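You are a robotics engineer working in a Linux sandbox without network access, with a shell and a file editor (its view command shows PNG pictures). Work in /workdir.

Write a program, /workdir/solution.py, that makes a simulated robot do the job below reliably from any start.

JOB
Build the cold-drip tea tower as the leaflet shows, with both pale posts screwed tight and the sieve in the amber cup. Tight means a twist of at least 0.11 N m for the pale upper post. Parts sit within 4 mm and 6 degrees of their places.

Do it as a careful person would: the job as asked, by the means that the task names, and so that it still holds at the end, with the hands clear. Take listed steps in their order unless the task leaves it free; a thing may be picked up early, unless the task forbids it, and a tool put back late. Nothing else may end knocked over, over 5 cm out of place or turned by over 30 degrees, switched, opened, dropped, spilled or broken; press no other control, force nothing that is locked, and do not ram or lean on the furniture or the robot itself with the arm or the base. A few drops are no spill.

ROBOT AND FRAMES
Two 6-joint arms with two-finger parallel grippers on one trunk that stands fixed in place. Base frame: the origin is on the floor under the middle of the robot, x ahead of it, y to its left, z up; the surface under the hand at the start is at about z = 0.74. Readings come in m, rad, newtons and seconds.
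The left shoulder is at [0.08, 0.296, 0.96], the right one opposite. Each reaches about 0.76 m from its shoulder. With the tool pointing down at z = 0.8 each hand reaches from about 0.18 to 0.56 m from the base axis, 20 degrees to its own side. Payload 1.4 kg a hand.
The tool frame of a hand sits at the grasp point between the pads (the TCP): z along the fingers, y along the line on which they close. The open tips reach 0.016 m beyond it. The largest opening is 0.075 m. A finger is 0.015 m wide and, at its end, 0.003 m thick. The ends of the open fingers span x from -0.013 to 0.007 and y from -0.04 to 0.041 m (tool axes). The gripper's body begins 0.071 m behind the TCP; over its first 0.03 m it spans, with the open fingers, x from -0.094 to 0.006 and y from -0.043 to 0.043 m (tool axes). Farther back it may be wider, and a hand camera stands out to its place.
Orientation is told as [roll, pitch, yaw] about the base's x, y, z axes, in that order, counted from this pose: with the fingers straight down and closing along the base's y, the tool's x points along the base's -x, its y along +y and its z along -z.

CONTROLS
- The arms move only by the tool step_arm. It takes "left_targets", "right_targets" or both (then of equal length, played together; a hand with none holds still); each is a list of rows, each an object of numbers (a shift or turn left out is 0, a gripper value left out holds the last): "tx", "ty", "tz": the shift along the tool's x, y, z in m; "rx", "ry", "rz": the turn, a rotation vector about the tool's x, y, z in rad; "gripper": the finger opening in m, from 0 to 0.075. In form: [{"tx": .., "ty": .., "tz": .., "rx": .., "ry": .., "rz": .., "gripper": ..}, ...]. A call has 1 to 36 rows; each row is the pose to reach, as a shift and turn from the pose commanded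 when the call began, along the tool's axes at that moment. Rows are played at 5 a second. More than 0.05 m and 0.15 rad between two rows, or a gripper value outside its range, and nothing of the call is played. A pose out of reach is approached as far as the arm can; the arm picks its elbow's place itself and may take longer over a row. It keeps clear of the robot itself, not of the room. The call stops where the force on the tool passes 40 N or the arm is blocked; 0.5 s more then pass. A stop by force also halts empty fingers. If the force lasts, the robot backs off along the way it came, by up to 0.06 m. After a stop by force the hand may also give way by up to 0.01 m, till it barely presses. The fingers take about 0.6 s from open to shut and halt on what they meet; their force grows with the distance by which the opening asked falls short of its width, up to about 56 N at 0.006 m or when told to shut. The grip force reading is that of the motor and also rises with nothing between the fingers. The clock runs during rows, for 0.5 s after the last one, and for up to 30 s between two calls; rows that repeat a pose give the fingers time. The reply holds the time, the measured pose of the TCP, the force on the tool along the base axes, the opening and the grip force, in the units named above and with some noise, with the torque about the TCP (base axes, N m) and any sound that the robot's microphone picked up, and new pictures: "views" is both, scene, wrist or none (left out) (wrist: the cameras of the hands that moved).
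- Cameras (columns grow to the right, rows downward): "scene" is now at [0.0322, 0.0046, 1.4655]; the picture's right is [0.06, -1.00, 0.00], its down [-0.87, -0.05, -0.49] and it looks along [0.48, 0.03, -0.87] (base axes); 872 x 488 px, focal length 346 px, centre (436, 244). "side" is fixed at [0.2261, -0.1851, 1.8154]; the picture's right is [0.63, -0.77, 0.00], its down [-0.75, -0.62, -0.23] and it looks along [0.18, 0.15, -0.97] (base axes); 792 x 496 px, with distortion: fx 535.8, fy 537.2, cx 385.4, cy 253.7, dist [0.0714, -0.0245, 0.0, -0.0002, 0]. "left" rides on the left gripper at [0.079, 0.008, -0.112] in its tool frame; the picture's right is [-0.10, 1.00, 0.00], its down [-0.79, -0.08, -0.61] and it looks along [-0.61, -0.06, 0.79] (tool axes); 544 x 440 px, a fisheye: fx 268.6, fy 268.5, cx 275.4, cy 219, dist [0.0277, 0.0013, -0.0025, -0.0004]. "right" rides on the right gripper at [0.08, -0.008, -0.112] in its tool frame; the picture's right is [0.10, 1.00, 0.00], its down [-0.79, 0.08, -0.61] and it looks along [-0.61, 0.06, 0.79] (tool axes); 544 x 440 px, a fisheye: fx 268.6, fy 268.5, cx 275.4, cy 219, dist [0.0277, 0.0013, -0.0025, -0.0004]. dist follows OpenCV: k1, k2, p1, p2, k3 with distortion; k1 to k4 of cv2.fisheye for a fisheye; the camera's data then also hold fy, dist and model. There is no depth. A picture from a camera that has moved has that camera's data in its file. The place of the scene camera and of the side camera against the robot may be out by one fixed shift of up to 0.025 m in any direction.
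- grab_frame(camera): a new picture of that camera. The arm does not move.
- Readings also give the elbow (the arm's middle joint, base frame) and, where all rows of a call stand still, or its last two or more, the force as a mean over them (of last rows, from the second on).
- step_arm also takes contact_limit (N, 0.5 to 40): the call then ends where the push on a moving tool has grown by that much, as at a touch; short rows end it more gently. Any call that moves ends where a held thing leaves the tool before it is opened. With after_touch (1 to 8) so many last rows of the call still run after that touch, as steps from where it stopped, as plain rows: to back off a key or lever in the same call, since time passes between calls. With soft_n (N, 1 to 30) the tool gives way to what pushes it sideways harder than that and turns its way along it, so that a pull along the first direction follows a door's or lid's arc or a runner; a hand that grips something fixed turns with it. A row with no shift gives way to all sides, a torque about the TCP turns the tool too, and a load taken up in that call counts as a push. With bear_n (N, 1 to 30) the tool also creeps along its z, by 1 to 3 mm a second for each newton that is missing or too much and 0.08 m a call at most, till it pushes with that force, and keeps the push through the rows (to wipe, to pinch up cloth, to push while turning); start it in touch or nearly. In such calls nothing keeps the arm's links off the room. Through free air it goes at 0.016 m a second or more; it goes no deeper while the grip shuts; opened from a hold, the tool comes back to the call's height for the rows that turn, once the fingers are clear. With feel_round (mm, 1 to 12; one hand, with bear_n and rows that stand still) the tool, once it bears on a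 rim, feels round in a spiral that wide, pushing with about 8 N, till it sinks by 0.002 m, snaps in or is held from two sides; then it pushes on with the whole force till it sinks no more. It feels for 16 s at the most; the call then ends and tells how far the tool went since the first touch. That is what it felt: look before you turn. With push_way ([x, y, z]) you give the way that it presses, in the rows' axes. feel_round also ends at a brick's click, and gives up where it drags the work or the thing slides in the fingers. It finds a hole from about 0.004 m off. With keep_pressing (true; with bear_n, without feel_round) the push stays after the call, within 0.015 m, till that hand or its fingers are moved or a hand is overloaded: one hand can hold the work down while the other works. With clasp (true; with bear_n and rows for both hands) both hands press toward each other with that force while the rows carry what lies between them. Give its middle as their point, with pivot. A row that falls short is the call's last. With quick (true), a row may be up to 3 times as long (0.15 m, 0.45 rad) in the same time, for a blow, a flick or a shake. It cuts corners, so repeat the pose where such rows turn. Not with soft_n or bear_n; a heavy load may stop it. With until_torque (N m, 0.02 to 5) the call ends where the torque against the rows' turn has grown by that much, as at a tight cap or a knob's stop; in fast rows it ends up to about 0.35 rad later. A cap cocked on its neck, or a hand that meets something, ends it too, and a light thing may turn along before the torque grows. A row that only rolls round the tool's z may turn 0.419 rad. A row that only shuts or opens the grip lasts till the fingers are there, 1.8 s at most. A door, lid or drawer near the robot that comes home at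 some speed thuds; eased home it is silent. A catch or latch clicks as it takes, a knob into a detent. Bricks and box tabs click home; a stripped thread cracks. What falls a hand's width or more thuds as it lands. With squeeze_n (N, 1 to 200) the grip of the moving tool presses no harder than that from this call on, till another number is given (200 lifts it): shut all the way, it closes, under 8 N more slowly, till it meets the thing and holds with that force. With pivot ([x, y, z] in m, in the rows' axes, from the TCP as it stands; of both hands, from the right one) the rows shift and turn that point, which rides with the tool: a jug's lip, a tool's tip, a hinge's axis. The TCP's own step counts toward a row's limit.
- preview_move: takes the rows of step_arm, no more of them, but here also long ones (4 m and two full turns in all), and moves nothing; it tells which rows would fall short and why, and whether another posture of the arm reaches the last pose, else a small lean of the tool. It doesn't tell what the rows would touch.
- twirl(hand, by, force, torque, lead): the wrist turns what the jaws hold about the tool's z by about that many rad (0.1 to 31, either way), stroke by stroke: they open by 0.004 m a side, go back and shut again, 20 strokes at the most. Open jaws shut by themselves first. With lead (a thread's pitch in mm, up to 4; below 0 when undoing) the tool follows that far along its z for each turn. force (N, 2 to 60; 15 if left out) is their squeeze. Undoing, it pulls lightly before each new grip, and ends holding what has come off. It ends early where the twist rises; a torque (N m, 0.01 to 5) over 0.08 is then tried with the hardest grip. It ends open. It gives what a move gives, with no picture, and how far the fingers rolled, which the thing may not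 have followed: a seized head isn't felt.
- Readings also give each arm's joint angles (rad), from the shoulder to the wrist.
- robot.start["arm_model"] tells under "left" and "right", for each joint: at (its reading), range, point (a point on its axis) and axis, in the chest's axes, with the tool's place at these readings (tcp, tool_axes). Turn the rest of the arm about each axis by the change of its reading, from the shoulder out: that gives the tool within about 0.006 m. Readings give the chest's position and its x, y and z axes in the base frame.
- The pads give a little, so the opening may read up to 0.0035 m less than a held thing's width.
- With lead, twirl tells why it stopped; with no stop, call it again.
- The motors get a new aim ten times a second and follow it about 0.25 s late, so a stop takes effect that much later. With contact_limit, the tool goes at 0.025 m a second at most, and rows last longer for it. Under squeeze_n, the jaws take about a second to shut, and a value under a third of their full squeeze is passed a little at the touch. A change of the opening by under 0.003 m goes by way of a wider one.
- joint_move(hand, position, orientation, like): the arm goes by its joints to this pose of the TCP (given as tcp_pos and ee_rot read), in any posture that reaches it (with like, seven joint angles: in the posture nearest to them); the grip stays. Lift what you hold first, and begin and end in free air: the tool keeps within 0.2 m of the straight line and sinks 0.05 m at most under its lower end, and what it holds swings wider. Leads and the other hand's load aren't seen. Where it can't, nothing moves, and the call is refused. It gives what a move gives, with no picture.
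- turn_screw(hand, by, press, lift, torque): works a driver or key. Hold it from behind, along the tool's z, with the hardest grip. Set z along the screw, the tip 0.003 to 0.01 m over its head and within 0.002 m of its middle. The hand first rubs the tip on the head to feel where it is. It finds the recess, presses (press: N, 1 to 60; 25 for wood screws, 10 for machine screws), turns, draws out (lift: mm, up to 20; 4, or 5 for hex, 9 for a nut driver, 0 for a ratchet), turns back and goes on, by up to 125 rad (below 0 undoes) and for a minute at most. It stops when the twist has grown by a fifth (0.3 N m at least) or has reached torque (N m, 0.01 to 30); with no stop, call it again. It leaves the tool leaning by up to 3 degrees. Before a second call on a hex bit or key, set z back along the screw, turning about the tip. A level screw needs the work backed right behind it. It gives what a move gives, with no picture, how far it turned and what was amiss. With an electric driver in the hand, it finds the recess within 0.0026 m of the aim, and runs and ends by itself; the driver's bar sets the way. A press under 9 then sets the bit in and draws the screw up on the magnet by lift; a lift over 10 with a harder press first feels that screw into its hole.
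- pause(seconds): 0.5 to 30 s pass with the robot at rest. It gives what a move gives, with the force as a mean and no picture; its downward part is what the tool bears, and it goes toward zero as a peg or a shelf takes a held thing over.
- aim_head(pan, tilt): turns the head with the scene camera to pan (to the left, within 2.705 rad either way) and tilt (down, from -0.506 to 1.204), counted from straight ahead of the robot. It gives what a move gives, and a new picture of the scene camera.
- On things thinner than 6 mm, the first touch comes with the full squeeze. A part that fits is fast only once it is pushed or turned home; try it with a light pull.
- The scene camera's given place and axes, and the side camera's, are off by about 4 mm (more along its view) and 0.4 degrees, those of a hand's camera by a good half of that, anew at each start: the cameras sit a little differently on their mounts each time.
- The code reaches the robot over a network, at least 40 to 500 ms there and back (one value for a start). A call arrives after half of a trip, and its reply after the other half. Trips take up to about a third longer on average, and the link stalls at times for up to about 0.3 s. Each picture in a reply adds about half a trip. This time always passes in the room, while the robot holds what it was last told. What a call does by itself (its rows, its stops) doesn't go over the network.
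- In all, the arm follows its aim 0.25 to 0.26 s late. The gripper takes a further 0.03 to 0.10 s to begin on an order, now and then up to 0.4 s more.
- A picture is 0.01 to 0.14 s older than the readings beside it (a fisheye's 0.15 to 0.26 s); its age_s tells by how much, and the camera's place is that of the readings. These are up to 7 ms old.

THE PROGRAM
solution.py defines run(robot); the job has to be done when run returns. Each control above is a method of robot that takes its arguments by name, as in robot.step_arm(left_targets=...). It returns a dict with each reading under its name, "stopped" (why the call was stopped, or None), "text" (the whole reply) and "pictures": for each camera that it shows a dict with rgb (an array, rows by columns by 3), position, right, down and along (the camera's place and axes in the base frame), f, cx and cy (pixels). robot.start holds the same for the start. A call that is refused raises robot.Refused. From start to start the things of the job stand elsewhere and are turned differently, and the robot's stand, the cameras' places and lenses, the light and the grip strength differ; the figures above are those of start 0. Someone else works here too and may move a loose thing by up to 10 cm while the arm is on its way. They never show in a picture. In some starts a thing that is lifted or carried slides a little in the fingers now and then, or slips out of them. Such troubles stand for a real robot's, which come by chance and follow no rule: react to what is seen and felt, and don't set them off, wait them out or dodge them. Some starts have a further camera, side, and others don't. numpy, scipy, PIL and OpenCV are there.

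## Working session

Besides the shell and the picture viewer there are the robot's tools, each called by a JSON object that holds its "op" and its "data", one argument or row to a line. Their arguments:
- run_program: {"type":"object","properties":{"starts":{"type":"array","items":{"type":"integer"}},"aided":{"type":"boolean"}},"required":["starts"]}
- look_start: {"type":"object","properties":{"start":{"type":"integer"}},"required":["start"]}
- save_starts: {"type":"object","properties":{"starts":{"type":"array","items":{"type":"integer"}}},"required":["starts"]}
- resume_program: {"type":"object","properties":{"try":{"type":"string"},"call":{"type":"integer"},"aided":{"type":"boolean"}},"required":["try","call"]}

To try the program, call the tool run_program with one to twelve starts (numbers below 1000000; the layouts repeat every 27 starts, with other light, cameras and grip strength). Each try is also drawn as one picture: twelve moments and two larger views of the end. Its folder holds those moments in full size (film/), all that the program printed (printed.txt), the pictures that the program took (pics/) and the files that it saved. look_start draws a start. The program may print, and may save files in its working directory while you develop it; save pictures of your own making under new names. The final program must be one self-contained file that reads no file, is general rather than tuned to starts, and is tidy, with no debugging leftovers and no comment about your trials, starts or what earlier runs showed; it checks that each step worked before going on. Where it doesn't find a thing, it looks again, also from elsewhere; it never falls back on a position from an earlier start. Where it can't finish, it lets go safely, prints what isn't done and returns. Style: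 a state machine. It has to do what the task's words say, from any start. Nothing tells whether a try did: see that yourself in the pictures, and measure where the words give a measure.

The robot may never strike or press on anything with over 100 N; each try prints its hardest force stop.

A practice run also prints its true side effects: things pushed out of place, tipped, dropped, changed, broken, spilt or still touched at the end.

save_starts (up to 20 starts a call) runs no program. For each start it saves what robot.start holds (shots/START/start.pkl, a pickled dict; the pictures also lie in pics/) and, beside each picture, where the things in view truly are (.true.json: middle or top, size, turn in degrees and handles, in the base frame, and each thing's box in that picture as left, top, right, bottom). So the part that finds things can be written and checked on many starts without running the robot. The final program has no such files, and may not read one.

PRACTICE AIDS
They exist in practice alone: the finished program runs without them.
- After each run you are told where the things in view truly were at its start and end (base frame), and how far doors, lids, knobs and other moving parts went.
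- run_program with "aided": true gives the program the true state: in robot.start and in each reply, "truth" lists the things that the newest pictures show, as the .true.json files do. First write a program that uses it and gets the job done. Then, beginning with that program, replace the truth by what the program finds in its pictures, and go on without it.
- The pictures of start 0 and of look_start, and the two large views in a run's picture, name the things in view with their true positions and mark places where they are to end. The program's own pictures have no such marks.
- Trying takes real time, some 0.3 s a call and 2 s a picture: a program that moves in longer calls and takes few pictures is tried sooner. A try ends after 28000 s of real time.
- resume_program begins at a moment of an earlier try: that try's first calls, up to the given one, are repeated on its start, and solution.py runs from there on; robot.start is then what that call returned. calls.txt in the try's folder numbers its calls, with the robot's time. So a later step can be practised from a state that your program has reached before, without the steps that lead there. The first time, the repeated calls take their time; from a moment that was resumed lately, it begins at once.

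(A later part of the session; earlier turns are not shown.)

```bash
cd /workdir; cat mod/e_plan.py mod/f_motion.py
```

```text
from d_search import *

# ---------------------------------------------------------------- keeping clear of things

FAR, MARGIN, OPEN = 0.04, 0.018, 0.075
HIGH = TABLE + 0.145


class Space:
    """What one arm, with its opening and its load, has to keep clear of."""

    def __init__(self, scene, hand, gap, ignore=(), extra=(), alone=False):
        """extra lists further obstacles as (shape, pose); alone leaves out the other arm."""
        self.hand, self.gap, self.wall = hand, gap, scene.wall
        self.solids = [(t.shape, t.world()) for t in scene.placed() if t not in ignore and t is not hand.held]
        self.solids += [(PLATE, np.eye(4)), *extra]
        other = scene.other(hand)
        self.others = None if alone else other.balls(other.true_q(), other.gap)
        self.load = hand.held and (hand.held.shape, hand.held.local())

    def spheres(self, q):
        centres, radii = self.hand.balls(q, self.gap)
        if self.load:
            shape, T = self.load
            carried = apply(self.hand.links(q)[-1] @ T, shape.spheres[:, :3])
            centres, radii = np.concatenate([centres, carried], -2), np.r_[radii, shape.spheres[:, 3]]
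        return centres, radii

    def gaps(self, centres, radii):
        """The distance of each sphere from the nearest obstacle, up to FAR."""
        points, radii = centres.reshape(-1, 3), np.broadcast_to(radii, centres.shape[:-1]).ravel()
        least = np.minimum(np.minimum(points[:, 2] - TABLE, self.wall - points[:, 1]) - radii, FAR)
        reach = radii + FAR
        for shape, T in self.solids:
            local = (points - T[:3, 3]) @ T[:3, :3]
            outside = np.maximum(shape.low - local, local - shape.high)
            near = np.flatnonzero(np.maximum(np.maximum(outside[:, 0], outside[:, 1]), outside[:, 2]) < reach)
            if len(near):
                least[near] = np.minimum(least[near], shape.distance(local[near]) - radii[near])
        if self.others:
            others, sizes = self.others
            inside = ((points > others.min(0) - 0.14) & (points < others.max(0) + 0.14)).all(1)
            for near in np.array_split(np.flatnonzero(inside), len(points) // 20000 + 1):
                apart = (cdist(points[near], others) - sizes).min(1) - radii[near]
                least[near] = np.minimum(least[near], apart - 0.008)
        return least.reshape(centres.shape[:-1])

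    def clearance(self, q):
        return self.gaps(*self.spheres(q)).min(-1)

    def lowest(self, q):
        centres, radii = self.spheres(q)
        return (centres[..., 2] - radii).min(-1)

    def climb(self, q):
        """The joint angles with the tool straight above where it is at q, over all loose parts if it gets there."""
        rise, way = min(HIGH + 0.005 - self.lowest(q), 0.12), Way(self, q[None], MARGIN)
        for height in np.arange(rise, 0.005, -0.015):
            top = self.hand.joints(shift(z=height) @ self.hand.links(q)[-1])
            if joint_room(top) > 0.03 and way.free(q, top):
                return top
        return q

    def route(self, goal):
        """Joint positions from where the arm is to the goal, with clear straight legs between; or None.

        An empty hand keeps above the loose parts where it can, since they may have been moved.
        """
        start = self.hand.true_q()
        if not self.load and abs(goal - start).max() > 0.1:
            nodes = Way(self, np.array([self.climb(start), self.climb(goal)]), MARGIN, HIGH).find()
            if nodes:
                return [start, *nodes, goal]
        ways = (Way(self, np.array([start, goal]), MARGIN * share).find() for share in (1, 0.7, 0.45))
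        return next(filter(None, ways), None)

    def rate(self, poses, slack):
        """Rates sequences of tool poses (k, n, 4, 4): 0 is roomy, less is cramped, minus infinity impossible.

        slack, from 0 to 1, cuts the margins: a plan is made with little, and is kept to as long as it works with all.
        """
        q = self.hand.joints(poses)
        room = np.minimum(joint_room(q), joint_room(self.hand.reading(q))).min(1)
        rating = np.full(len(poses), -np.inf)
        reached = np.flatnonzero(room > 0.02 - 0.017 * slack)
        for able in np.split(reached, range(200, len(reached), 200)) if len(reached) else ():
            centres, radii = self.hand.balls(q[able], self.gap)
            gaps = self.gaps(centres, radii).min(1)
            finger = np.arange(len(radii)) >= len(radii) - 2 * len(FINGER.spheres)
            cramp = np.exp(-gaps / np.where(finger, 3 * MM, 8 * MM))
            cost = np.exp(-room[able] / 0.12) + 0.08 * cramp[:, finger].sum(1) + 2 * cramp[:, ~finger].max(1)
            rating[able] = np.where((gaps > np.where(finger, 1 * MM, 5 * MM) - slack * 3 * MM).all(1), -cost, -np.inf)
        return rating


class Way:
    """A search for straight legs between two joint positions, its tips, that keep a margin and stay over a floor.

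    Near a tip the arm need only do as well as it does there.
    """

    LEVERS = np.array([0.7, 0.7, 0.5, 0.25, 0.2, 0.12])

    def __init__(self, space, tips, margin, floor=0.0):
        self.space, self.tips, self.margin, self.floor = space, tips, margin, floor
        self.gaps, self.lowest = space.gaps(*space.spheres(tips)), space.lowest(tips)

    def leg(self, a, b):
        return np.linspace(a, b, int(abs(b - a) @ self.LEVERS / 0.02) + 3)[1:]

    def clear(self, q):
        centres, radii = self.space.spheres(q)
        ease = 250 * self.margin ** 2 * norm(q - self.tips[:, None]) - 1.5 * MM
        gaps = np.minimum((self.gaps[:, None] + ease[..., None]).min(0), self.margin)
        floor = np.minimum((self.lowest[:, None] + ease).min(0), self.floor) - 0.005
        return (self.space.gaps(centres, radii) > gaps).all(1) & ((centres[..., 2] - radii).min(1) > floor)

    def free(self, a, b):
        q = self.leg(a, b)
        return self.clear(q[::4]).all() and self.clear(q).all()

    def aim(self, q):
        """A random joint position to head for from q: a shift of the tool in, up and back, or a turn of all joints."""
        side = self.space.hand.side
        if RANDOM.random() < 0.5:
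            T, far = links(side, q)[-1], RANDOM.exponential(0.05, 3)
            inward = unit((shoulder(side) - T[:3, 3]) * [1, 1, 0])
            move = far[0] * inward + far[1] * UP - far[2] * T[:3, 2] + RANDOM.normal(0, 0.03, 3)
            return joints(side, shift(*move) @ T)
        detour = RANDOM.normal([0, -0.25, 0.1, 0, 0, 0], [0.3, 0.35, 0.35, 0.2, 0.2, 0.4]) * RANDOM.uniform(0.3, 1.6)
        detour[3] -= (detour[1] + detour[2]) * RANDOM.random() ** 0.3
        ahead = RANDOM.random() * (self.tips[RANDOM.integers(2)] - q)
        return np.clip(q + ahead + detour, JOINT_LOW + 0.06, JOINT_HIGH - 0.06)

    def grow(self, tree, q):
        """Adds to a tree of paths one that goes toward q as far as is clear; tells whether it got there."""
        path = tree[norm((np.array([path[-1] for path in tree]) - q) * self.LEVERS).argmin()]
        leg = self.leg(path[-1], q)[:40]
        leg = leg[np.logical_and.accumulate(self.clear(leg))]
        there = len(leg) and np.allclose(leg[-1], q)
        if there or len(leg) > 2:
            tree.append(path + [leg[-1 if there else -2]])
        return there

    def find(self):
        """Grows a tree from each tip until they meet; gives the path between the tips, or None."""
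        if self.free(*self.tips):
            return list(self.tips)
        trees = [[[tip]] for tip in self.tips]
        for k in range(900):
            one, other = trees[k % 2], trees[1 - k % 2]
            q, size = self.aim(one[RANDOM.integers(len(one))][-1]), len(one)
            if joint_room(q) > 0.05:
                self.grow(one, q)
            if len(one) > size and self.grow(other, one[-1][-1]):
                return self.shorten(trees[0][-1] + trees[1][-1][-2::-1])
        return None

    def shorten(self, path):
        for cut in [True] * 25 + [False] * 25:
            if len(path) > 2:
                i, j = np.sort(RANDOM.choice(len(path) - 1, 2, replace=False))
                a = path[i] + cut * RANDOM.random() * (path[i + 1] - path[i])
                b = path[j + 1] + cut * RANDOM.random() * (path[j] - path[j + 1])
                if (j - i > 1 or not cut or len(path) < 5) and self.free(a, b):
                    path = path[:i + 1] + [a, b] * cut + path[j + 1:]
        return path


# ---------------------------------------------------------------- choosing grasps, places and viewpoints

BACK_OFF, LIFT = 0.06, 0.035
ROOMY = -2.5


def opening(scene, width):
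    return min(width + 0.018 - 0.012 * scene.slack, OPEN)


def access(scene, hand, part, T, tools, width, rise, slack=1.0):
    """Rates tool poses for taking a part at pose T or leaving it there."""
    coming = tools[:, None] @ shift(z=np.linspace(-BACK_OFF, 0, 5))
    wide = opening(scene, width)
    rating = Space(scene, hand, wide, [part], [(part.shape, T)], alone=True).rate(coming, slack)
    for gap, heights, weight in (((width + wide) / 2, (0,), 0.2), (width, (0, 0.5, 1), 0.5)):
        able = np.isfinite(rating)
        poses = shift(z=np.array(heights) * rise) @ tools[able, None]
        rating[able] += weight * Space(scene, hand, gap, [part], alone=True).rate(poses, slack)
    return rating


def grasp_ratings(scene, hand, part, T, rise, wanted):
    """Rates a part's wanted grasps, by manner and way, with the part at pose T."""
    shape, table = part.shape, np.full(wanted.shape, -np.inf)
    for width in np.unique(shape.widths):
        chosen = wanted & (shape.widths == width)[:, None]
        table[chosen] = access(scene, hand, part, T, T @ shape.grasps[chosen], width, rise, scene.slack)
    return table


Option = collections.namedtuple("Option", "hand part ratings")
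Transfer = collections.namedtuple("Transfer", "rating hand part grasp width")


def take_option(scene, hand, part, T, chance=0.0):
    """Rates all grasps for taking a part at pose T; chance blurs the ratings, so that another grasp gets its turn."""
    shape = part.shape
    table = grasp_ratings(scene, hand, part, T, LIFT, np.ones((len(shape.grasps), 1), bool) & shape.ways)
    return Option(hand, part, table - shape.costs + chance * RANDOM.standard_normal(table.shape))


def transfer(scene, options, goal, rise):
    """The best grasp of the options by which its part can also be left at a goal."""
    plans = []
    for hand, part, take in options:
        shape, turns = part.shape, range(0, WAYS, WAYS // part.shape.fold)
        wanted = np.any([np.roll(np.isfinite(take), k, 1) for k in turns], 0)
        leave = grasp_ratings(scene, hand, part, goal, rise, wanted)
        both = take + np.max([np.roll(leave, -k, 1) for k in turns], 0)
        manner, way = np.unravel_index(both.argmax(), both.shape)
        plans.append(Transfer(both.max(), hand, part, shape.grasps[manner, way], shape.widths[manner]))
    return max(plans, key=lambda plan: plan.rating)


def delivery(scene, hand, goal, rise):
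    """How well a hand can leave what it holds at a goal, and with which turn about the goal's axis."""
    part = hand.held
    turns = turn(2, np.arange(part.shape.fold) * 2 * np.pi / part.shape.fold)
    rating = access(scene, hand, part, goal, goal @ turns @ inv(part.local()), hand.gap, rise)
    return rating.max(), turns[rating.argmax()]


def free_places(scene, plinth, part, count):
    """Poses at which a part can rest on the table or on a board, near the plinth and clear of everything.

    They lie between the large things, since only there is the table sure to be.
    """
    shape, n = part.shape, 2500
    tilts = [1] if shape is FLASK else [0, 1] if lean(part.world()) > 1 and shape is not YOKE else [0]
    x, y = RANDOM.uniform(0.22, 0.6, n), plinth.world()[1, 3] + RANDOM.uniform(-0.36, 0.36, n)
    poses = resting(shape, np.c_[x, y, RANDOM.uniform(-np.pi, np.pi, n), RANDOM.choice(tilts, n)])
    if shape is DARK_POST:
        poses = poses @ turn(2, RANDOM.integers(2, size=n) * np.pi / 4)
    large = [apply(t.world(), hull(t.shape)) for t in scene.placed() if t.shape in (PLINTH, BOARD, LEAFLET)]
    sides = ConvexHull(np.vstack(large)[:, :2]).equations
    points = apply(poses, shape.spheres[:, :3])
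    room = np.where((points[..., :2] @ sides[:, :2].T + sides[:, 2]).max((1, 2)) < -0.01, FAR, 0)
    for thing in scene.placed():
        local = apply(inv(thing.world()), points)
        apart = thing.shape.distance(local)
        if thing.shape is BOARD:
            inside = (thing.shape.high[:2] - 0.005 - abs(local[..., :2])).min(-1)
            poses[inside.min(1) > 0, 2, 3] += 8 * MM
            apart = np.where(inside.min(1, keepdims=True) > 0, inside + 0.01, np.maximum(-inside - 0.005, 0))
        if thing is not part:
            room = np.minimum(room, (apart - shape.spheres[:, 3]).min(1))
    order = np.argsort(RANDOM.uniform(0, 0.02, n) - room)
    return poses[order[room[order] > 0.012][:count]]


def onward(scene, part, T, goal, rise):
    """How well a part that rests at pose T could be brought to a goal from there."""
    return transfer(scene, [take_option(scene, hand, part, T) for hand in scene.hands.values()], goal, rise).rating


def journey(scene, options, goal, rise, plinth):
    """The best first transfer of a part toward a goal, and the stopover at which it ends, if it needs one."""
    best, stopover = transfer(scene, options, goal, rise), None
    able = [option for option in options if np.isfinite(option.ratings.max())]
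    if able and best.rating < ROOMY:
        part = max(able, key=lambda option: option.ratings.max()).part
        for T in free_places(scene, plinth, part, 32):
            plan = transfer(scene, [option for option in able if option.part is part], T, 0.02)
            if plan.rating > best.rating + 1:
                total = plan.rating + onward(scene, part, T, goal, rise)
                if total > best.rating:
                    best, stopover = plan._replace(rating=total), T
    return best, stopover


def stroke_plan(scene, post):
    """The best way to turn a standing post clockwise: rating, hand, first grasp and the angle of a stroke."""
    shape, plans = post.shape, []
    for hand in scene.hands.values():
        table = grasp_ratings(scene, hand, post, upright(post.world()), 0.0, norm(shape.grasps[..., :2, 3]) < MM)
        for flats in range(1, 6):
            worst = np.where(shape.ways, np.min([np.roll(table, k, 1) for k in range(3 * flats + 1)], 0), -np.inf)
            best = np.unravel_index(worst.argmax(), worst.shape)
            plans.append((worst[best] + np.log(flats), hand, shape.grasps[best], flats * np.pi / 4))
    return max(plans, key=lambda plan: plan[0])


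def viewpoints(scene, hand, points, merit, distance, floor=0.0, extra=(), count=4000):
    """Joint angles from which a hand's camera sees the points well, best first.

    merit rates the directions from the points to the camera; extra lists spheres to keep clear of.
    """
    target, mount = points.mean(0), hand.camera.local()
    toward = target - shoulder(hand.side)
    tools = tool_pose(np.zeros(3), np.arctan2(toward[1], toward[0]) + RANDOM.uniform(-1.4, 1.4, count),
                      RANDOM.uniform(-0.3, 1.7, count), RANDOM.uniform(-1.9, 1.9, count))
    rays = unit(np.c_[RANDOM.uniform(-0.5, 0.5, count), RANDOM.uniform(-0.55, -0.1, count), np.ones(count)])
    cameras, far = tools @ mount, RANDOM.uniform(*distance, count)
    ways = -(cameras[:, :3, :3] @ rays[..., None])[..., 0]
    tools[:, :3, 3] = target + far[:, None] * ways - cameras[:, :3, 3]
    q = hand.joints(tools)
    value = merit(ways) - 2 * far - 0.05 * norm(q - hand.q)
    order = np.flatnonzero(joint_room(q) > 0.1)
    space = Space(scene, hand, OPEN)
    order = order[space.lowest(q[order]) > floor]
    order = order[np.argsort(-value[order])][:500]
    space.others = [np.concatenate(part) for part in zip(space.others, *extra)]
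    order = order[space.clearance(q[order]) > 0.02][:40]
    screens, balls = scene.covers(scene.other(hand).held, [scene.other(hand)])
    for k in order:
        camera = tools[k] @ mount
        spheres = [np.concatenate(part) for part in zip(balls, hand.balls(q[k]))]
        sight = unit(apply(inv(camera), points))
        covered = hidden(points, camera[:3, 3], screens + hand.screens(tools[k]), spheres)
        value[k] += 3 * ((sight[:, 2] > 0.6) & (abs(sight[:, 1]) < 0.68) & ~covered).mean()
    return q[order[np.argsort(-value[order])]]
from e_plan import *

# ---------------------------------------------------------------- moving and looking

ROW_KEYS = ("tx", "ty", "tz", "rx", "ry", "rz")
EMPTY = 0.003
FRICTION = np.array([0.03, 0.12, 0.05, 0.5, 0.4, 0.4]) * DEG


class Trouble(Exception):
    """A step did not go as it should."""


def subdivide(side, q):
    """Rows of joint angles from the first of q through the others, in strides that the robot accepts."""
    rows = []
    for a, b in zip(q, q[1:]):
        poses = links(side, np.linspace(a, b, 11))[-1]
        strides = between(poses[:-1], poses[1:])
        n = int(10 * max(norm(strides[:, :3]).max() / 0.038, norm(strides[:, 3:]).max() / 0.12)) + 1
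        rows += list(np.linspace(a, b, n + 1)[1:])
    return rows


class Arms:
    """Moves the hands to true poses in the room and takes pictures."""

    def __init__(self, robot, scene):
        self.robot, self.scene, self.reply, self.adrift = robot, scene, robot.start, set()

    def call(self, control, **arguments):
        try:
            self.reply = getattr(self.robot, control)(**arguments)
        except self.robot.Refused as refusal:
            raise Trouble(f"a move was refused ({refusal})") from None
        for hand in self.scene.hands.values():
            hand.note(self.reply)
        return self.reply

    def play(self, hand, commands, gap=None, **options):
        """Plays commanded poses as rows; gives why that stopped early, or None."""
        stopped, hands = None, self.scene.hands.values()
        while len(commands) and not stopped:
            now, commands = np.array(commands[:36]), commands[36:]
            rows = [dict(zip(ROW_KEYS, map(float, row))) for row in between(hand.command, now)]
            rows = rows if gap is None else [dict(row, gripper=float(gap)) for row in rows]
            reply = self.call("step_arm", **{hand.side + "_targets": rows}, **options)
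            stopped = reply["stopped"] or next((key for key in reply if "out of reach" in key), None)
            hand.command = now[-1]
        if stopped:
            for each in hands:
                each.command = each.read
                self.adrift.add(each.side)
        for each in hands:
            if each.held and (each.gap < EMPTY or "left the tool" in (stopped or "")):
                raise Trouble(f"the {each.held.name} slipped")
        return stopped

    def anchor(self, hand):
        """After a stop the commanded pose is known only roughly; a joint move on the spot sets it anew."""
        if hand.side in self.adrift:
            here, side = hand.read, hand.side
            self.adrift.remove(side)
            with contextlib.suppress(Trouble):
                self.call("joint_move", hand=side, position=list(self.reply[side + "_tcp_pos"]),
                          orientation=list(self.reply[side + "_ee_rot"]), like=list(self.reply[side + "_joint angles"]))
                hand.command = here

    def follow(self, hand, q, gap=None, grip_first=False, **options):
        """Plays true joint angles as rows, leading each joint by its friction in the way that it turns."""
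        if np.isnan(q).any():
            raise Trouble("a pose is out of reach")
        self.anchor(hand)
        lead = np.nan_to_num(joints(hand.side, hand.command) - hand.q)
        lead, last, rows = np.clip(lead, -FRICTION - 0.3 * DEG, FRICTION + 0.3 * DEG), hand.q, []
        for row in subdivide(hand.side, np.vstack([hand.q, hand.reading(q)])):
            lead = lead + (FRICTION * np.sign(row - last) - lead) * np.minimum(abs(row - last) / (0.3 * DEG), 1)
            rows.append(row + lead)
            last = row
        commands = [hand.command] * grip_first + list(links(hand.side, np.array(rows + rows[-1:]))[-1])
        return self.play(hand, commands, gap, **options)

    def line(self, hand, T, step=0.012, gap=None, **options):
        """Goes straight to a true pose; gives why that stopped early, or None."""
        way = between(hand.world(), T)
        n = int(max(norm(way[:3]) / step, norm(way[3:]) / 0.1)) + 1
        poses = hand.world() @ twist(np.arange(1, n + 1)[:, None] / n * way)
        return self.follow(hand, hand.joints(poses), gap, **options)

    def creep(self, hand, move):
        """Shifts the command a little in the room's axes, so that what friction holds back adds up."""
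        self.anchor(hand)
        return self.play(hand, [shift(*move) @ hand.command] * 2)

    def try_travel(self, hand, q, gap=None):
        """Goes to true joint angles by a route that is clear of everything; tells whether there was one."""
        route = Space(self.scene, hand, max(gap or 0, hand.gap)).route(q)
        if route is None:
            return False
        rows = []
        for a, b in zip(route, route[1:]):
            length = abs(b - a).max()
            if length > 0.005:
                ease = (b - a) * min(0.04 / length, 0.3)
                rows += [a + ease, b - ease, b]
        stopped = self.follow(hand, np.array(rows or [q]), gap)
        if stopped:
            raise Trouble(f"a move was cut short ({stopped})")
        return True

    def travel(self, hand, q, gap=None):
        if not self.try_travel(hand, q, gap):
            raise Trouble("there is no clear way")

    def grip(self, hand, gap, squeeze=None):
        return self.play(hand, [hand.command], gap, **({"squeeze_n": squeeze} if squeeze else {}))

    def views(self, cameras):
        """New pictures from these cameras, with the arms at rest."""
        self.call("pause", seconds=0.5)
        for hand in self.scene.hands.values():
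            hand.drift()
        return [View(self.robot.grab_frame(camera=c.name)["pictures"][c.name], c) for c in cameras]
```

```bash
cd /workdir; cat mod/g_skills.py
```

```text
from f_motion import *

# ---------------------------------------------------------------- looking for things and handling parts

BUMP = 22
PITCH = 1.5 * MM / (2 * np.pi)
TIGHT = 0.2
LARGE = (PLINTH, BOARD, BOARD, LEAFLET, YOKE, YOKE, DARK_POST, DARK_POST)
SMALL = (FLASK, CUP, PALE_POST, PALE_POST, BEAKER, SIEVE, LID)
SWEEP = [np.array([x, y, TABLE]) for x in (0.33, 0.6) for y in (-0.32, 0, 0.32, 0.58)]


class Skills:
    """What the robot can do, each with its own checks; a check that fails raises Trouble."""

    def __init__(self, robot):
        self.scene = Scene(robot.start)
        self.arms = Arms(robot, self.scene)
        self.hands = list(self.scene.hands.values())
        self.built, self.doubted, self.alarms, self.views, self.source = {}, {}, {}, [], None

    def goal(self, step):
        """Where a step's part belongs, going by where its supports are now."""
        places = [self.built[name].world() @ step.at for name in step.on]
        if len(places) == 1:
            return places[0]
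        a, b = (T[:3, 3] for T in places)
        return shift(*(a + b) / 2) @ turn(2, np.arctan2(a[1] - b[1], a[0] - b[0]))

    def loose(self):
        """The parts that lie somewhere outside the tower."""
        used = [*self.built.values(), *(hand.held for hand in self.hands)]
        return [t for t in self.scene.placed() if t not in used and any(t.shape is step.shape for step in STEPS)]

    # Looking

    def doubt(self, thing, *hints):
        """Notes that a thing has to be looked for, first where it was believed to be and at the hinted poses."""
        self.doubted[thing] = [thing.world(), *hints] if thing.known() else list(hints)

    def check(self, views, things):
        """Fits things to views, in a wider window if they don't show at once; gives those that show.

        Raises Trouble if things that can be moved are in plain sight but don't show, once for a camera and a place.
        """
        fits, shown, moved = self.scene.observe(views, things), set(), []
        for thing in things:
            seen = [view for view in views if (thing, view) in fits]
            plain = tuple(view.camera for view in seen if fits[thing, view].share > 0.55)
            excess = max((fits[thing, view].quality for view in seen), default=0) - thing.shape.good_fit
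            if excess < 0 and plain and (thing in self.loose() or thing.shape is PLINTH):
                thing.loosen(spread(4, 1.5, 1, 3))
                fits.update(self.scene.observe(seen, [thing]))
                excess = max(fits[thing, view].quality for view in seen) - thing.shape.good_fit
                log("again", thing.name, excess)
                if excess < -0.14 and norm(self.alarms.get((thing, plain), 0) - thing.world()[:3, 3]) > 0.008:
                    self.alarms[thing, plain] = thing.world()[:3, 3]
                    self.doubt(thing)
                    moved.append(thing.name)
            if excess > 0:
                shown.add(thing)
        log("fits", views, fits)
        if moved:
            raise Trouble(f"not where it was: {', '.join(moved)}")
        return shown

    def look(self, hands, wanted=()):
        """Corrects the belief by the wanted things and what else these hands see near them; gives what shows."""
        self.views = self.arms.views([hand.camera for hand in hands])
        eyes = np.array([hand.camera.world()[:3, 3] for hand in hands])
        near = [t for t in self.scene.placed() if t not in wanted and not isinstance(t.parent, Hand)
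                and norm(eyes - t.world()[:3, 3]).min() < 0.35]
        return self.check(self.views, [*wanted, *sorted(near, key=lambda t: t.shape in (BOARD, LEAFLET))])

    def glance(self):
        """Checks from the head that things are still where they were, without correcting the belief."""
        belief, things = self.scene.belief, [self.built["plinth"], *self.loose()]
        views = self.arms.views([self.scene.head])
        before = belief.mean.copy(), belief.cov.copy()
        for thing in things:
            thing.loosen(spread(2, 1, 0.5, 1.5))
        try:
            self.check(views, things)
        finally:
            belief.mean, belief.cov = before

    def search(self, lately):
        """Looks for the doubted things in new pictures from all cameras, the large ones first from the head."""
        scene = self.scene
        views = self.arms.views([scene.head] + [hand.camera for hand in self.hands])
        searches = [Search(scene, view) for view in views]

        def seek(things, searches):
            for thing in things:
                if mount_fixture(scene, views, thing) if thing.shape in (RACK, STAND) \
                        else find(scene, searches, thing, self.doubted[thing], lately.get(thing)):
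                    del self.doubted[thing]
                else:
                    self.doubt(thing, *self.doubted[thing][-2:])

        for thing in self.doubted:
            thing.base = None
        if not self.built["plinth"].known():
            seek([t for t in self.doubted if t.shape in LARGE], searches[:1])
        for view in views[1:]:
            align(scene, view)
        seek(sorted(self.doubted, key=lambda t: t.shape not in FIXTURES), searches)
        found = [thing for thing in self.loose() if thing not in self.doubted]
        scene.wall = max([scene.wall] + [middle(t.shape, t.world())[1] + 0.15 for t in found])

    def look_further(self, visited):
        """Sends the free hands to new viewpoints, over doubted things or over the table; tells whether any are left."""
        def fresh(spots):
            return [spot for spot in spots if all(norm(spot - other) > 0.03 for other in visited)]

        doubted = [t for t in self.doubted if t.shape not in (RACK, STAND)]
        spots = fresh(middle(t.shape, t.world()) for t in doubted if t.known())
        if len(spots) < len(doubted):
            lately = [T[:3, 3] for t in doubted for T in self.doubted[t]] or [SWEEP[1]]
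            spots += sorted(fresh(SWEEP), key=lambda spot: cdist([spot], lately).min())
        free = [hand for hand in self.hands if not hand.held]
        for hand in free:
            for spot in spots:
                if hand is min(free, key=lambda h: norm(shoulder(h.side) - spot)):
                    visited.append(spot)
                    if self.overlook(hand, spot):
                        break
        return bool(spots)

    def overlook(self, hand, spot):
        """Brings a hand's camera to see a spot from above; tells whether it could."""
        points = spot + 0.03 * np.array([[0, 0, 0], [1, 0, 0], [-1, 0, 0], [0, 1, 0], [0, -1, 0], [0, 0, 1]])
        places = viewpoints(self.scene, hand, points, lambda ways: -abs(ways[:, 2] - 0.8), (0.2, 0.32), HIGH)
        return any(self.arms.try_travel(hand, q, OPEN) for q in places[:2])

    def watch(self, hand, points, worker, poses):
        """Brings a hand's camera to see points from the side, clear of where the worker is and will be."""
        own = unit((poses[0] @ worker.camera.local())[:3, 3] - points.mean(0))
        centres, radii = Space(self.scene, worker, worker.gap + 0.02).spheres(worker.joints(np.array(poses)))
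        reserved = [(centres.reshape(-1, 3), np.tile(radii, len(poses)))]

        def merit(ways):
            return -abs(ways @ own) - 2 * abs(ways[:, 2] - 0.35)

        places = viewpoints(self.scene, hand, points, merit, (0.13, 0.24), extra=reserved)
        return any(self.arms.try_travel(hand, q, OPEN) for q in places[:3])

    # Moving

    def park(self, hand):
        """Brings a hand to the side, from where its camera overlooks the table."""
        side = SIDE[hand.side]
        self.arms.travel(hand, hand.joints(tool_pose((0.26, 0.45 * side, 1.0), -0.45 * side, 0.4)))

    def stow(self, hand):
        side = SIDE[hand.side]
        self.arms.travel(hand, hand.joints(tool_pose((0.24, 0.46 * side, 0.99), 0.5 * side)))

    def go(self, hand, poses, gap=None, above=False):
        """Travels to the first of the poses, or above it; the other hand makes way for all of them."""
        other, q = self.scene.other(hand), hand.joints(np.array(poses))
        if np.isnan(q).any():
            raise Trouble("a pose is out of reach")
        space = Space(self.scene, hand, gap or hand.gap + 0.02)
        centres, radii = space.spheres(np.vstack([np.linspace(hand.true_q(), q[0], 8)[2:], q]))
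        others, sizes = space.others
        if (cdist(centres.reshape(-1, 3), others) - sizes - np.tile(radii, len(centres))[:, None]).min() < 0.035:
            self.stow(other)
        goal = Space(self.scene, hand, gap).climb(q[0]) if above else q[0]
        if not self.arms.try_travel(hand, goal, gap):
            self.stow(other)
            self.arms.travel(hand, goal, gap)

    def withdraw(self, hand):
        """Gets a hand out of a tight spot: up if it holds a part, else open and back along its fingers."""
        if not hand.held and hand.gap < OPEN - 0.01:
            self.arms.grip(hand, opening(self.scene, hand.gap))
        space, T = Space(self.scene, hand, hand.gap), hand.world()
        if space.clearance(hand.true_q()) < 0.01:
            back = np.linspace(0.01, 0.045 if hand.held else BACK_OFF, 6)
            way = shift(z=back) @ T if hand.held else T @ shift(z=-back)
            way = way[np.logical_and.accumulate(joint_room(hand.joints(way)) > 0.01)]
            if len(way):
                self.arms.line(hand, way[space.clearance(hand.joints(way)).argmax()], 0.008)

    # Handling

    def pick_up(self, plan):
        """Approaches a part under the eye of the hand's camera, grips it and lifts it."""
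        hand, part, arms, gap = plan.hand, plan.part, self.arms, opening(self.scene, plan.width)

        def tool(back):
            return part.world() @ plan.grasp @ shift(z=-back)

        self.go(hand, [tool(BACK_OFF), tool(0)], gap, above=True)
        self.glance()
        for backs in ((BACK_OFF,), (0.03,), (0.008, 0.0)):
            ribbed = part.shape in (DARK_POST, PALE_POST) and backs[0] == BACK_OFF
            part.loosen(spread(1, 0.5, 0.2, 1) + unsure((0, 0, 0), (0, 0, 8 * ribbed)), part.world())
            shown = self.look([hand], [part])
            log("approach", backs[0], part in shown, between(tool(0), hand.world()))
            if part not in shown and backs[0] < BACK_OFF:
                self.doubt(part)
                raise Trouble(f"the {part.name} does not show")
            if not np.isfinite(access(self.scene, hand, part, part.world(), tool(0)[None], plan.width, 0.0)[0]):
                raise Trouble(f"the way to the {part.name} is not free")
            for back in backs:
                if arms.line(hand, tool(back), **({"contact_limit": BUMP} if back < 0.03 else {})):
                    self.doubt(part)
                    raise Trouble(f"the hand met something on its way to the {part.name}")
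        for _ in range(3):
            short = tool(0)[:3, 3] - hand.world()[:3, 3]
            log("short", between(tool(0), hand.world()))
            if norm(short) < 1.8 * MM or arms.creep(hand, 0.7 * short):
                break
        miss = between(tool(0), hand.world()) * [1, 0, 1, 0, 1, 0]
        arms.grip(hand, 0, part.shape.squeeze)
        if abs(hand.gap - plan.width) > 0.005:
            self.doubt(part)
            raise Trouble(f"the {part.name} is not between the fingers")
        hand.held, self.source = part, hand.world()
        part.put(self.source @ inv(plan.grasp @ twist(miss)), unsure((1.2, 0.3, 1.2), (0.7, 2, 0.7)), hand, self.source)
        part.loosen(spread(0, 0, 0, 2))
        if arms.line(hand, shift(z=LIFT) @ hand.world(), 0.008, contact_limit=BUMP):
            raise Trouble(f"the {part.name} does not come up")
        self.look([hand])
        self.find_in_hand(hand)
        log("held", hand.gap, between(plan.grasp, inv(part.local())))

    def find_in_hand(self, hand):
        """Sees in the last views how a part sits in the fingers, where it may have slid."""
        part, belief = hand.held, self.scene.belief
        T, before, options = part.world(), (part.base, belief.mean, belief.cov), []
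        square = part.shape is DARK_POST
        for slide, spin in [(1, 0), (6, 0)] + [(1, 45 * DEG)] * square:
            part.base, belief.mean, belief.cov = before[0], before[1].copy(), before[2].copy()
            if spin:
                part.put(T @ turn(2, spin), spread(1, 1, 1, 2), hand)
            part.loosen(unsure((slide, 0.2, slide), (0.3 * slide, 2 * slide, 0.3 * slide)), hand.world())
            fits = self.scene.observe(self.views, [part])
            quality = np.mean([fit.quality for fit in fits.values()] or 0)
            options.append((quality - 0.04 * (slide > 1) - 0.03 * (spin > 0), part.base, belief.mean, belief.cov))
        log("in hand", [option[0] for option in options])
        _, part.base, belief.mean, belief.cov = max(options, key=lambda option: option[0])

    def place(self, hand, step):
        """Lowers the part in a hand into a step's place; gives the hands whose cameras see it."""
        part, arms, other, entry = hand.held, self.arms, self.scene.other(hand), step.entry
        rating, way = delivery(self.scene, hand, self.goal(step), entry + 0.02)
        if not np.isfinite(rating):
            raise Trouble(f"the {part.name} can't be put down as it is held")

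        def tool(height):
            return shift(z=height) @ self.goal(step) @ way @ inv(part.local())

        def miss():
            return part.world()[:3, 3] - self.goal(step)[:3, 3]

        poses = [tool(entry + 0.022), tool(0), tool(0) @ shift(z=-BACK_OFF)]
        self.go(hand, poses)
        points = apply(self.goal(step) @ shift(z=entry / 2), part.shape.curves[::10, :3] * [1, 1, 0.3])
        eyes = [hand, other] if entry and self.watch(other, points, hand, poses) else [hand]
        supports = [self.built[name] for name in step.on]
        for _ in range(4):
            self.look(eyes, supports)
            self.find_in_hand(hand)
            rating = access(self.scene, hand, part, self.goal(step) @ way, tool(0)[None], hand.gap, entry)[0]
            if not np.isfinite(rating):
                raise Trouble(f"the {part.name} has slid in the fingers")
            arms.line(hand, tool(entry + 0.009), 0.005)
            part.loosen(unsure((1, 0.1, 1), (0.3, 2, 0.3)), hand.world())
            shown = self.look(eyes, supports + [part])
            if entry and shown.isdisjoint(self.built.values()):
                self.doubt(self.built["plinth"])
                raise Trouble("the tower does not show")
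            arms.line(hand, tool(entry + 0.005), 0.005)
            log("above", [t in shown for t in supports + [part]], between(self.goal(step) @ way, part.world()))
            self.feed(hand, miss, entry)
            part.loosen(unsure((1.5, 0.2, 1.5), (0.5, 2, 0.5)), hand.world())
            for thing in self.built.values():
                thing.loosen(spread(0.5, 0, 0, 0.3) if thing.shape is PLINTH else spread(0.3, 0.2, 0.5, 0.5))
            self.look(eyes, supports + [part])
            log("seated", between(self.goal(step) @ way, part.world()))
            if miss()[2] < (max(3 * MM, entry / 3) if entry else 12 * MM):
                return eyes
            arms.line(hand, shift(z=entry + 0.014 - miss()[2]) @ hand.world(), 0.005)
        raise Trouble(f"the {part.name} does not go in")

    def feed(self, hand, miss, entry):
        """Lowers a part in small steps and steers it; where it stalls, it presses lightly and feels round."""
        aim, stalls = miss()[2], 0
        trail = []  # dev
        for _ in range(30):
            aside, height = miss()[:2], miss()[2]
            if height < 0.7 * MM or height < 2.5 * MM and aim < 0.3 * MM or stalls > 7:
                break
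            inside = height < entry - 3 * MM
            stride = 5 * MM if inside else np.clip(4 * MM - 2 * norm(aside), 0.5 * MM, 2 * MM)
            lower = max(aim - min(stride, height), height - (5 + 2 * (inside and not stalls) + 0.3 * stalls) * MM)
            probe = 0.5 * MM * np.sqrt(stalls) * turn(2, 2.4 * stalls)[:2, 0]
            if self.arms.creep(hand, [*(0.3 if inside else 0.7) * (probe - aside), lower - aim]):
                break
            aim = lower
            stalls = stalls + 1 if miss()[2] > max(aim + 3 * MM, height - 0.5 * MM) else 0
            trail.append("%.1f,%.1f,%.1f/%.1f" % (*miss() / MM, aim / MM))  # dev
        log("feed", *trail)

    def release(self, hand):
        """Lets go of a part and backs away from it."""
        part, hand.held = hand.held, None
        part.attach(None).loosen(spread(1, 1.5, 1.5, 2))
        self.arms.grip(hand, opening(self.scene, hand.gap))
        self.arms.line(hand, hand.world() @ shift(z=-BACK_OFF))

    def put_back(self, hand):
        """Lowers a part to where it was taken from, until it touches, and lets go."""
        self.go(hand, [shift(z=LIFT) @ self.source, self.source])
        self.arms.line(hand, self.source, 0.005, contact_limit=BUMP)
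        self.release(hand)

    def tighten(self, post, dark):
        """Turns a pale post down a dark one's stud, stroke by stroke, until the twist stops two strokes in a row."""
        arms = self.arms
        rating, hand, grasp, angle = stroke_plan(self.scene, post)
        log("screw", hand.side, rating, angle / DEG, lean(grasp @ pose(DOWN, np.zeros(3))) / DEG)
        if not np.isfinite(rating):
            raise Trouble("no hand can turn the pale post")
        gap, shares = opening(self.scene, post.shape.widths[0]), np.linspace(0, 1, int(angle / 0.105) + 2)
        sweep = shift(z=-shares * angle * PITCH) @ turn(2, -shares * angle) @ grasp
        facing, stops = turn(2, heading(post.world())), 0

        def axis():
            return shift(*post.world()[:3, 3]) @ facing

        def height():
            post.loosen(spread(0.5, 0.5, 0.5, 5))
            shown = self.look([hand], [dark, post])
            log("post", dark in shown, post in shown, between(dark.world(), post.world()))
            if post not in shown:
                self.doubt(post)
                raise Trouble("the pale post does not show on its stud")
            return between(dark.world(), post.world())[2] - SCREWED_DOWN

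        self.go(hand, [axis() @ grasp @ shift(z=-BACK_OFF), *axis() @ sweep[::3]], gap)
        self.look([hand], [dark, post])
        arms.line(hand, axis() @ grasp @ shift(z=-0.015))
        for stroke in range(int(5.5 * 2 * np.pi / angle) + 2):
            if stroke % 3 == 0 and not stops:
                height()
                arms.line(hand, axis() @ grasp)
            stopped = arms.follow(hand, hand.joints(axis() @ sweep[1:]), 0, True, until_torque=TIGHT, squeeze_n=25)
            turned = -heading(inv(axis()) @ hand.world() @ inv(grasp) @ turn(2, angle / 2)) + angle / 2
            log("stroke", turned / DEG, arms.reply[hand.side + "_ft_torque"][2], hand.gap, stopped)
            if hand.gap < EMPTY or stopped and "torque" not in stopped:
                raise Trouble(f"a stroke on the pale post went wrong ({stopped})")
            stops = stops + 1 if stopped else 0
            screwed = shift(z=-turned * PITCH) @ turn(2, wrap(-turned, np.pi / 4))
            post.put(post.world() @ screwed, spread(0.3, 0.3, 0.3, 2), dark)
            if stopped:
                arms.grip(hand, gap)
            if stops == 2:
                break
            arms.follow(hand, hand.joints(axis() @ sweep[shares * angle < turned][::-1]), gap, not stopped)
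        arms.line(hand, hand.world() @ shift(z=-BACK_OFF))
        if stops < 2 or height() > 1.5 * MM:
            raise Trouble("the pale post is not screwed down")
```

```bash
cd /workdir; cat mod/h_states.py; cat runs/029_start655/printed.txt; cat runs/029_start771/printed.txt
```

```text
from g_skills import *

# ---------------------------------------------------------------- the state machine

State = enum.Enum("State", "START SURVEY CHOOSE TAKE DELIVER SET_ASIDE INSPECT SCREW RECOVER GIVE_UP FINISH DONE")
PATIENCE = 14
# Until the leaflet is found, the hands keep out of the far side of the table.
UNSEEN = Shape("unseen", opaque=False).solid(740, 1010, half=(150, 400), at=(730, -150))


class Job(Skills):
    """Each state is the method of the same name, which gives the next state."""

    def __init__(self, robot):
        super().__init__(robot)
        self.todo, self.failures, self.offers, self.eyes = list(STEPS), 0, 0, []
        self.plan = self.stopover = self.trouble = None

    def run(self):
        state = State.START
        while state is not State.DONE:
            log("STATE", state.name, self.todo and self.todo[0].name)
            try:
                state = getattr(self, state.name.lower())()
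            except (Trouble, ValueError) as trouble:
                self.trouble, self.failures, state = trouble, self.failures + 1, State.RECOVER
                log("TROUBLE", repr(trouble))
            if self.failures >= PATIENCE and state is not State.DONE:
                state = State.GIVE_UP

    def holder(self):
        return next((hand for hand in self.hands if hand.held), None)

    def start(self):
        """Calibrates the hands' cameras and takes up the lookout."""
        scene = self.scene
        for hand in self.hands:
            scene.find_mount(hand, View(self.arms.robot.start["pictures"][hand.side], hand.camera))
        for shape in (*LARGE, RACK, STAND, *SMALL):
            self.doubt(scene.add(shape.name, shape))
        self.built["plinth"] = scene.things[0]
        scene.add("unseen", UNSEEN).put(np.eye(4), spread(0, 0, 0, 0))
        picture = self.arms.call("aim_head", pan=0.08, tilt=1.0)["pictures"]["scene"]
        scene.head.put(picture_pose(picture), spread(14, 14, 0.5, 0.5))
        for hand in self.hands:
            self.park(hand)
        return State.SURVEY

    def survey(self):
        """Looks for the doubted things, from further and nearer viewpoints as long as some are left."""
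        scene, visited = self.scene, []
        lately = {thing: hints[0] for thing, hints in self.doubted.items() if hints}
        standing = [thing for thing in self.doubted if thing.known()]
        while self.doubted:
            self.search(lately)
            if any(t.shape is LEAFLET for t in scene.placed()):
                scene.things = [t for t in scene.things if t.shape is not UNSEEN]
            if len(visited) > 14 or not self.look_further(visited):
                break
        for thing in standing:
            if not thing.known():
                thing.put(lately[thing], spread(4, 2, 1, 4))
        self.doubted.clear()
        if not self.built["plinth"].known():
            self.doubt(self.built["plinth"])
            self.failures += PATIENCE // 2
            raise Trouble("the plinth is not to be found")
        return State.DELIVER if self.holder() else State.CHOOSE

    def choose(self):
        """Picks the part, the hand and the grasp for the next step, by way of a stopover if need be."""
        if not self.todo:
            return State.FINISH
        step, scene = self.todo[0], self.scene
        scene.slack = np.clip(0.2 * (self.failures - 1), 0, 0.75)
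        if step.name in self.built:
            return State.SCREW
        self.glance()
        goal, parts = self.goal(step), [t for t in self.loose() if t.shape is step.shape]
        if not parts:
            for thing in scene.things:
                if not thing.known():
                    self.doubt(thing)
            self.failures += PATIENCE // 3
            raise Trouble(f"the {step.name} is not to be found")
        for part in parts:
            if norm(middle(part.shape, part.world()) - middle(part.shape, goal)) < 0.03:
                parts = [part]
                if self.sits(part, step):
                    return self.accept(part, step)
        options = [take_option(scene, hand, part, part.world(), 0.03 * self.failures)
                   for part in parts for hand in self.hands]
        self.plan, self.stopover = journey(scene, options, goal, step.entry + 0.02, self.built["plinth"])
        log("plan", self.plan.hand.side, self.plan.rating, lean(self.plan.grasp @ pose(DOWN, np.zeros(3))) / DEG, self.plan.width, self.stopover is not None)
        if not np.isfinite(self.plan.rating):
            for part in parts:
                self.doubt(part)
            raise Trouble(f"no grasp brings the {step.name} to its place")
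        return State.TAKE

    def take(self):
        self.offers = 0
        self.pick_up(self.plan)
        return State.DELIVER

    def deliver(self):
        """Puts the held part in its place in the tower, if it is held so that it can go there."""
        hand, step = self.holder(), self.todo[0]
        rating, _ = delivery(self.scene, hand, self.goal(step), step.entry + 0.02)
        if self.stopover is not None or not np.isfinite(rating) or self.offers == 3:
            return State.SET_ASIDE
        self.offers += 1
        self.eyes = self.place(hand, step)
        self.release(hand)
        return State.INSPECT

    def set_aside(self):
        """Puts the held part down where it can be taken in a better way."""
        hand, step, plinth = self.holder(), self.todo[0], self.built["plinth"]
        part, places = hand.held, [self.stopover] if self.stopover is not None else []
        self.stopover = None
        if not places or not np.isfinite(delivery(self.scene, hand, places[0], 0.02)[0]):
            rated = [(delivery(self.scene, hand, T, 0.02)[0], T) for T in free_places(self.scene, plinth, part, 100)]
            rated = [(rating + max(onward(self.scene, part, T, self.goal(step), step.entry + 0.02), -9), T)
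                     for rating, T in sorted(rated, key=lambda pair: -pair[0])[:12]]
            places = [T for rating, T in sorted(rated, key=lambda pair: -pair[0]) if np.isfinite(rating)]
        if not places:
            self.put_back(hand)
            self.doubt(part)
            raise Trouble(f"there is no other place for the {part.name}")
        self.eyes = self.place(hand, Step("stopover", part.shape, ("plinth",), inv(plinth.world()) @ places[0], 0.0))
        self.release(hand)
        return State.INSPECT

    def inspect(self):
        """Sees where the part has come to rest."""
        part, step = self.plan.part, self.todo[0]
        shown = self.look(self.eyes, [part])
        log("inspect", part in shown, between(self.goal(step), part.world()))
        if part not in shown:
            self.doubt(part)
            raise Trouble(f"the {part.name} does not show where it was put")
        if self.sits(part, step):
            return self.accept(part, step)
        self.failures += 1
        return State.CHOOSE

    def sits(self, part, step):
        """Whether a part is in a step's place; a pale post may also be screwed down some way."""
        miss = inv(self.goal(step)) @ part.world()
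        turned = abs(wrap(heading(miss), 2 * np.pi / part.shape.fold)) if part.shape.fold < WAYS else 0
        lowest = -8 * MM if part.shape is PALE_POST else -2.6 * MM
        return norm(miss[:2, 3]) < 3.2 * MM and lowest < miss[2, 3] < 2.6 * MM and max(lean(miss), turned) < 4 * DEG

    def accept(self, part, step):
        self.built[step.name] = part.attach(self.built["plinth"])
        return State.SCREW if step.shape is PALE_POST else self.advance()

    def advance(self):
        print(f"done: {self.todo.pop(0).name}")
        self.failures = 0
        return State.CHOOSE

    def screw(self):
        step = self.todo[0]
        self.tighten(self.built[step.name], self.built[step.on[0]])
        return self.advance()

    def recover(self):
        """Waits for things to come to rest, notes a part that has left the fingers and gets the hands free."""
        print(f"trouble: {self.trouble}")
        self.arms.call("pause", seconds=2.0)
        if self.todo and self.built.get(self.todo[0].name) in self.doubted:
            del self.built[self.todo[0].name]
        for hand in self.hands:
            if hand.held and hand.gap < EMPTY:
                part, hand.held, self.stopover = hand.held, None, None
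                self.doubt(part, self.goal(self.todo[0]))
                part.base = part.parent = None
            self.withdraw(hand)
        if hand := self.holder():
            self.look([hand])
            self.find_in_hand(hand)
        return State.SURVEY

    def give_up(self):
        """Puts down what is held and takes the hands away."""
        for action in (self.recover, lambda: self.holder() and self.set_aside(),
                       lambda: self.holder() and self.put_back(self.holder()), self.finish):
            with contextlib.suppress(Trouble, ValueError):
                action()
        print(f"not done: {', '.join(step.name for step in self.todo) or 'clearing the hands'}")
        return State.DONE

    def finish(self):
        for hand in self.hands:
            self.stow(hand)
        return State.DONE


def run(robot):
    Job(robot).run()
done: beaker
done: first dark post
done: second dark post
done: lower yoke
done: first pale post
done: second pale post
done: amber cup
done: sieve
done: upper yoke
trouble: a move was cut short (left hand out of reach, approached as far as the arm can)
trouble: a move was cut short (left hand out of reach, approached as far as the arm can)
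trouble: a move was cut short (left hand out of reach, approached as far as the arm can)
trouble: a move was cut short (left hand out of reach, approached as far as the arm can)
done: blue flask
done: lid
done: beaker
done: first dark post
done: second dark post
done: lower yoke
done: first pale post
done: second pale post
done: amber cup
done: sieve
done: upper yoke
trouble: the hand met something on its way to the blue flask
done: blue flask
done: lid
```

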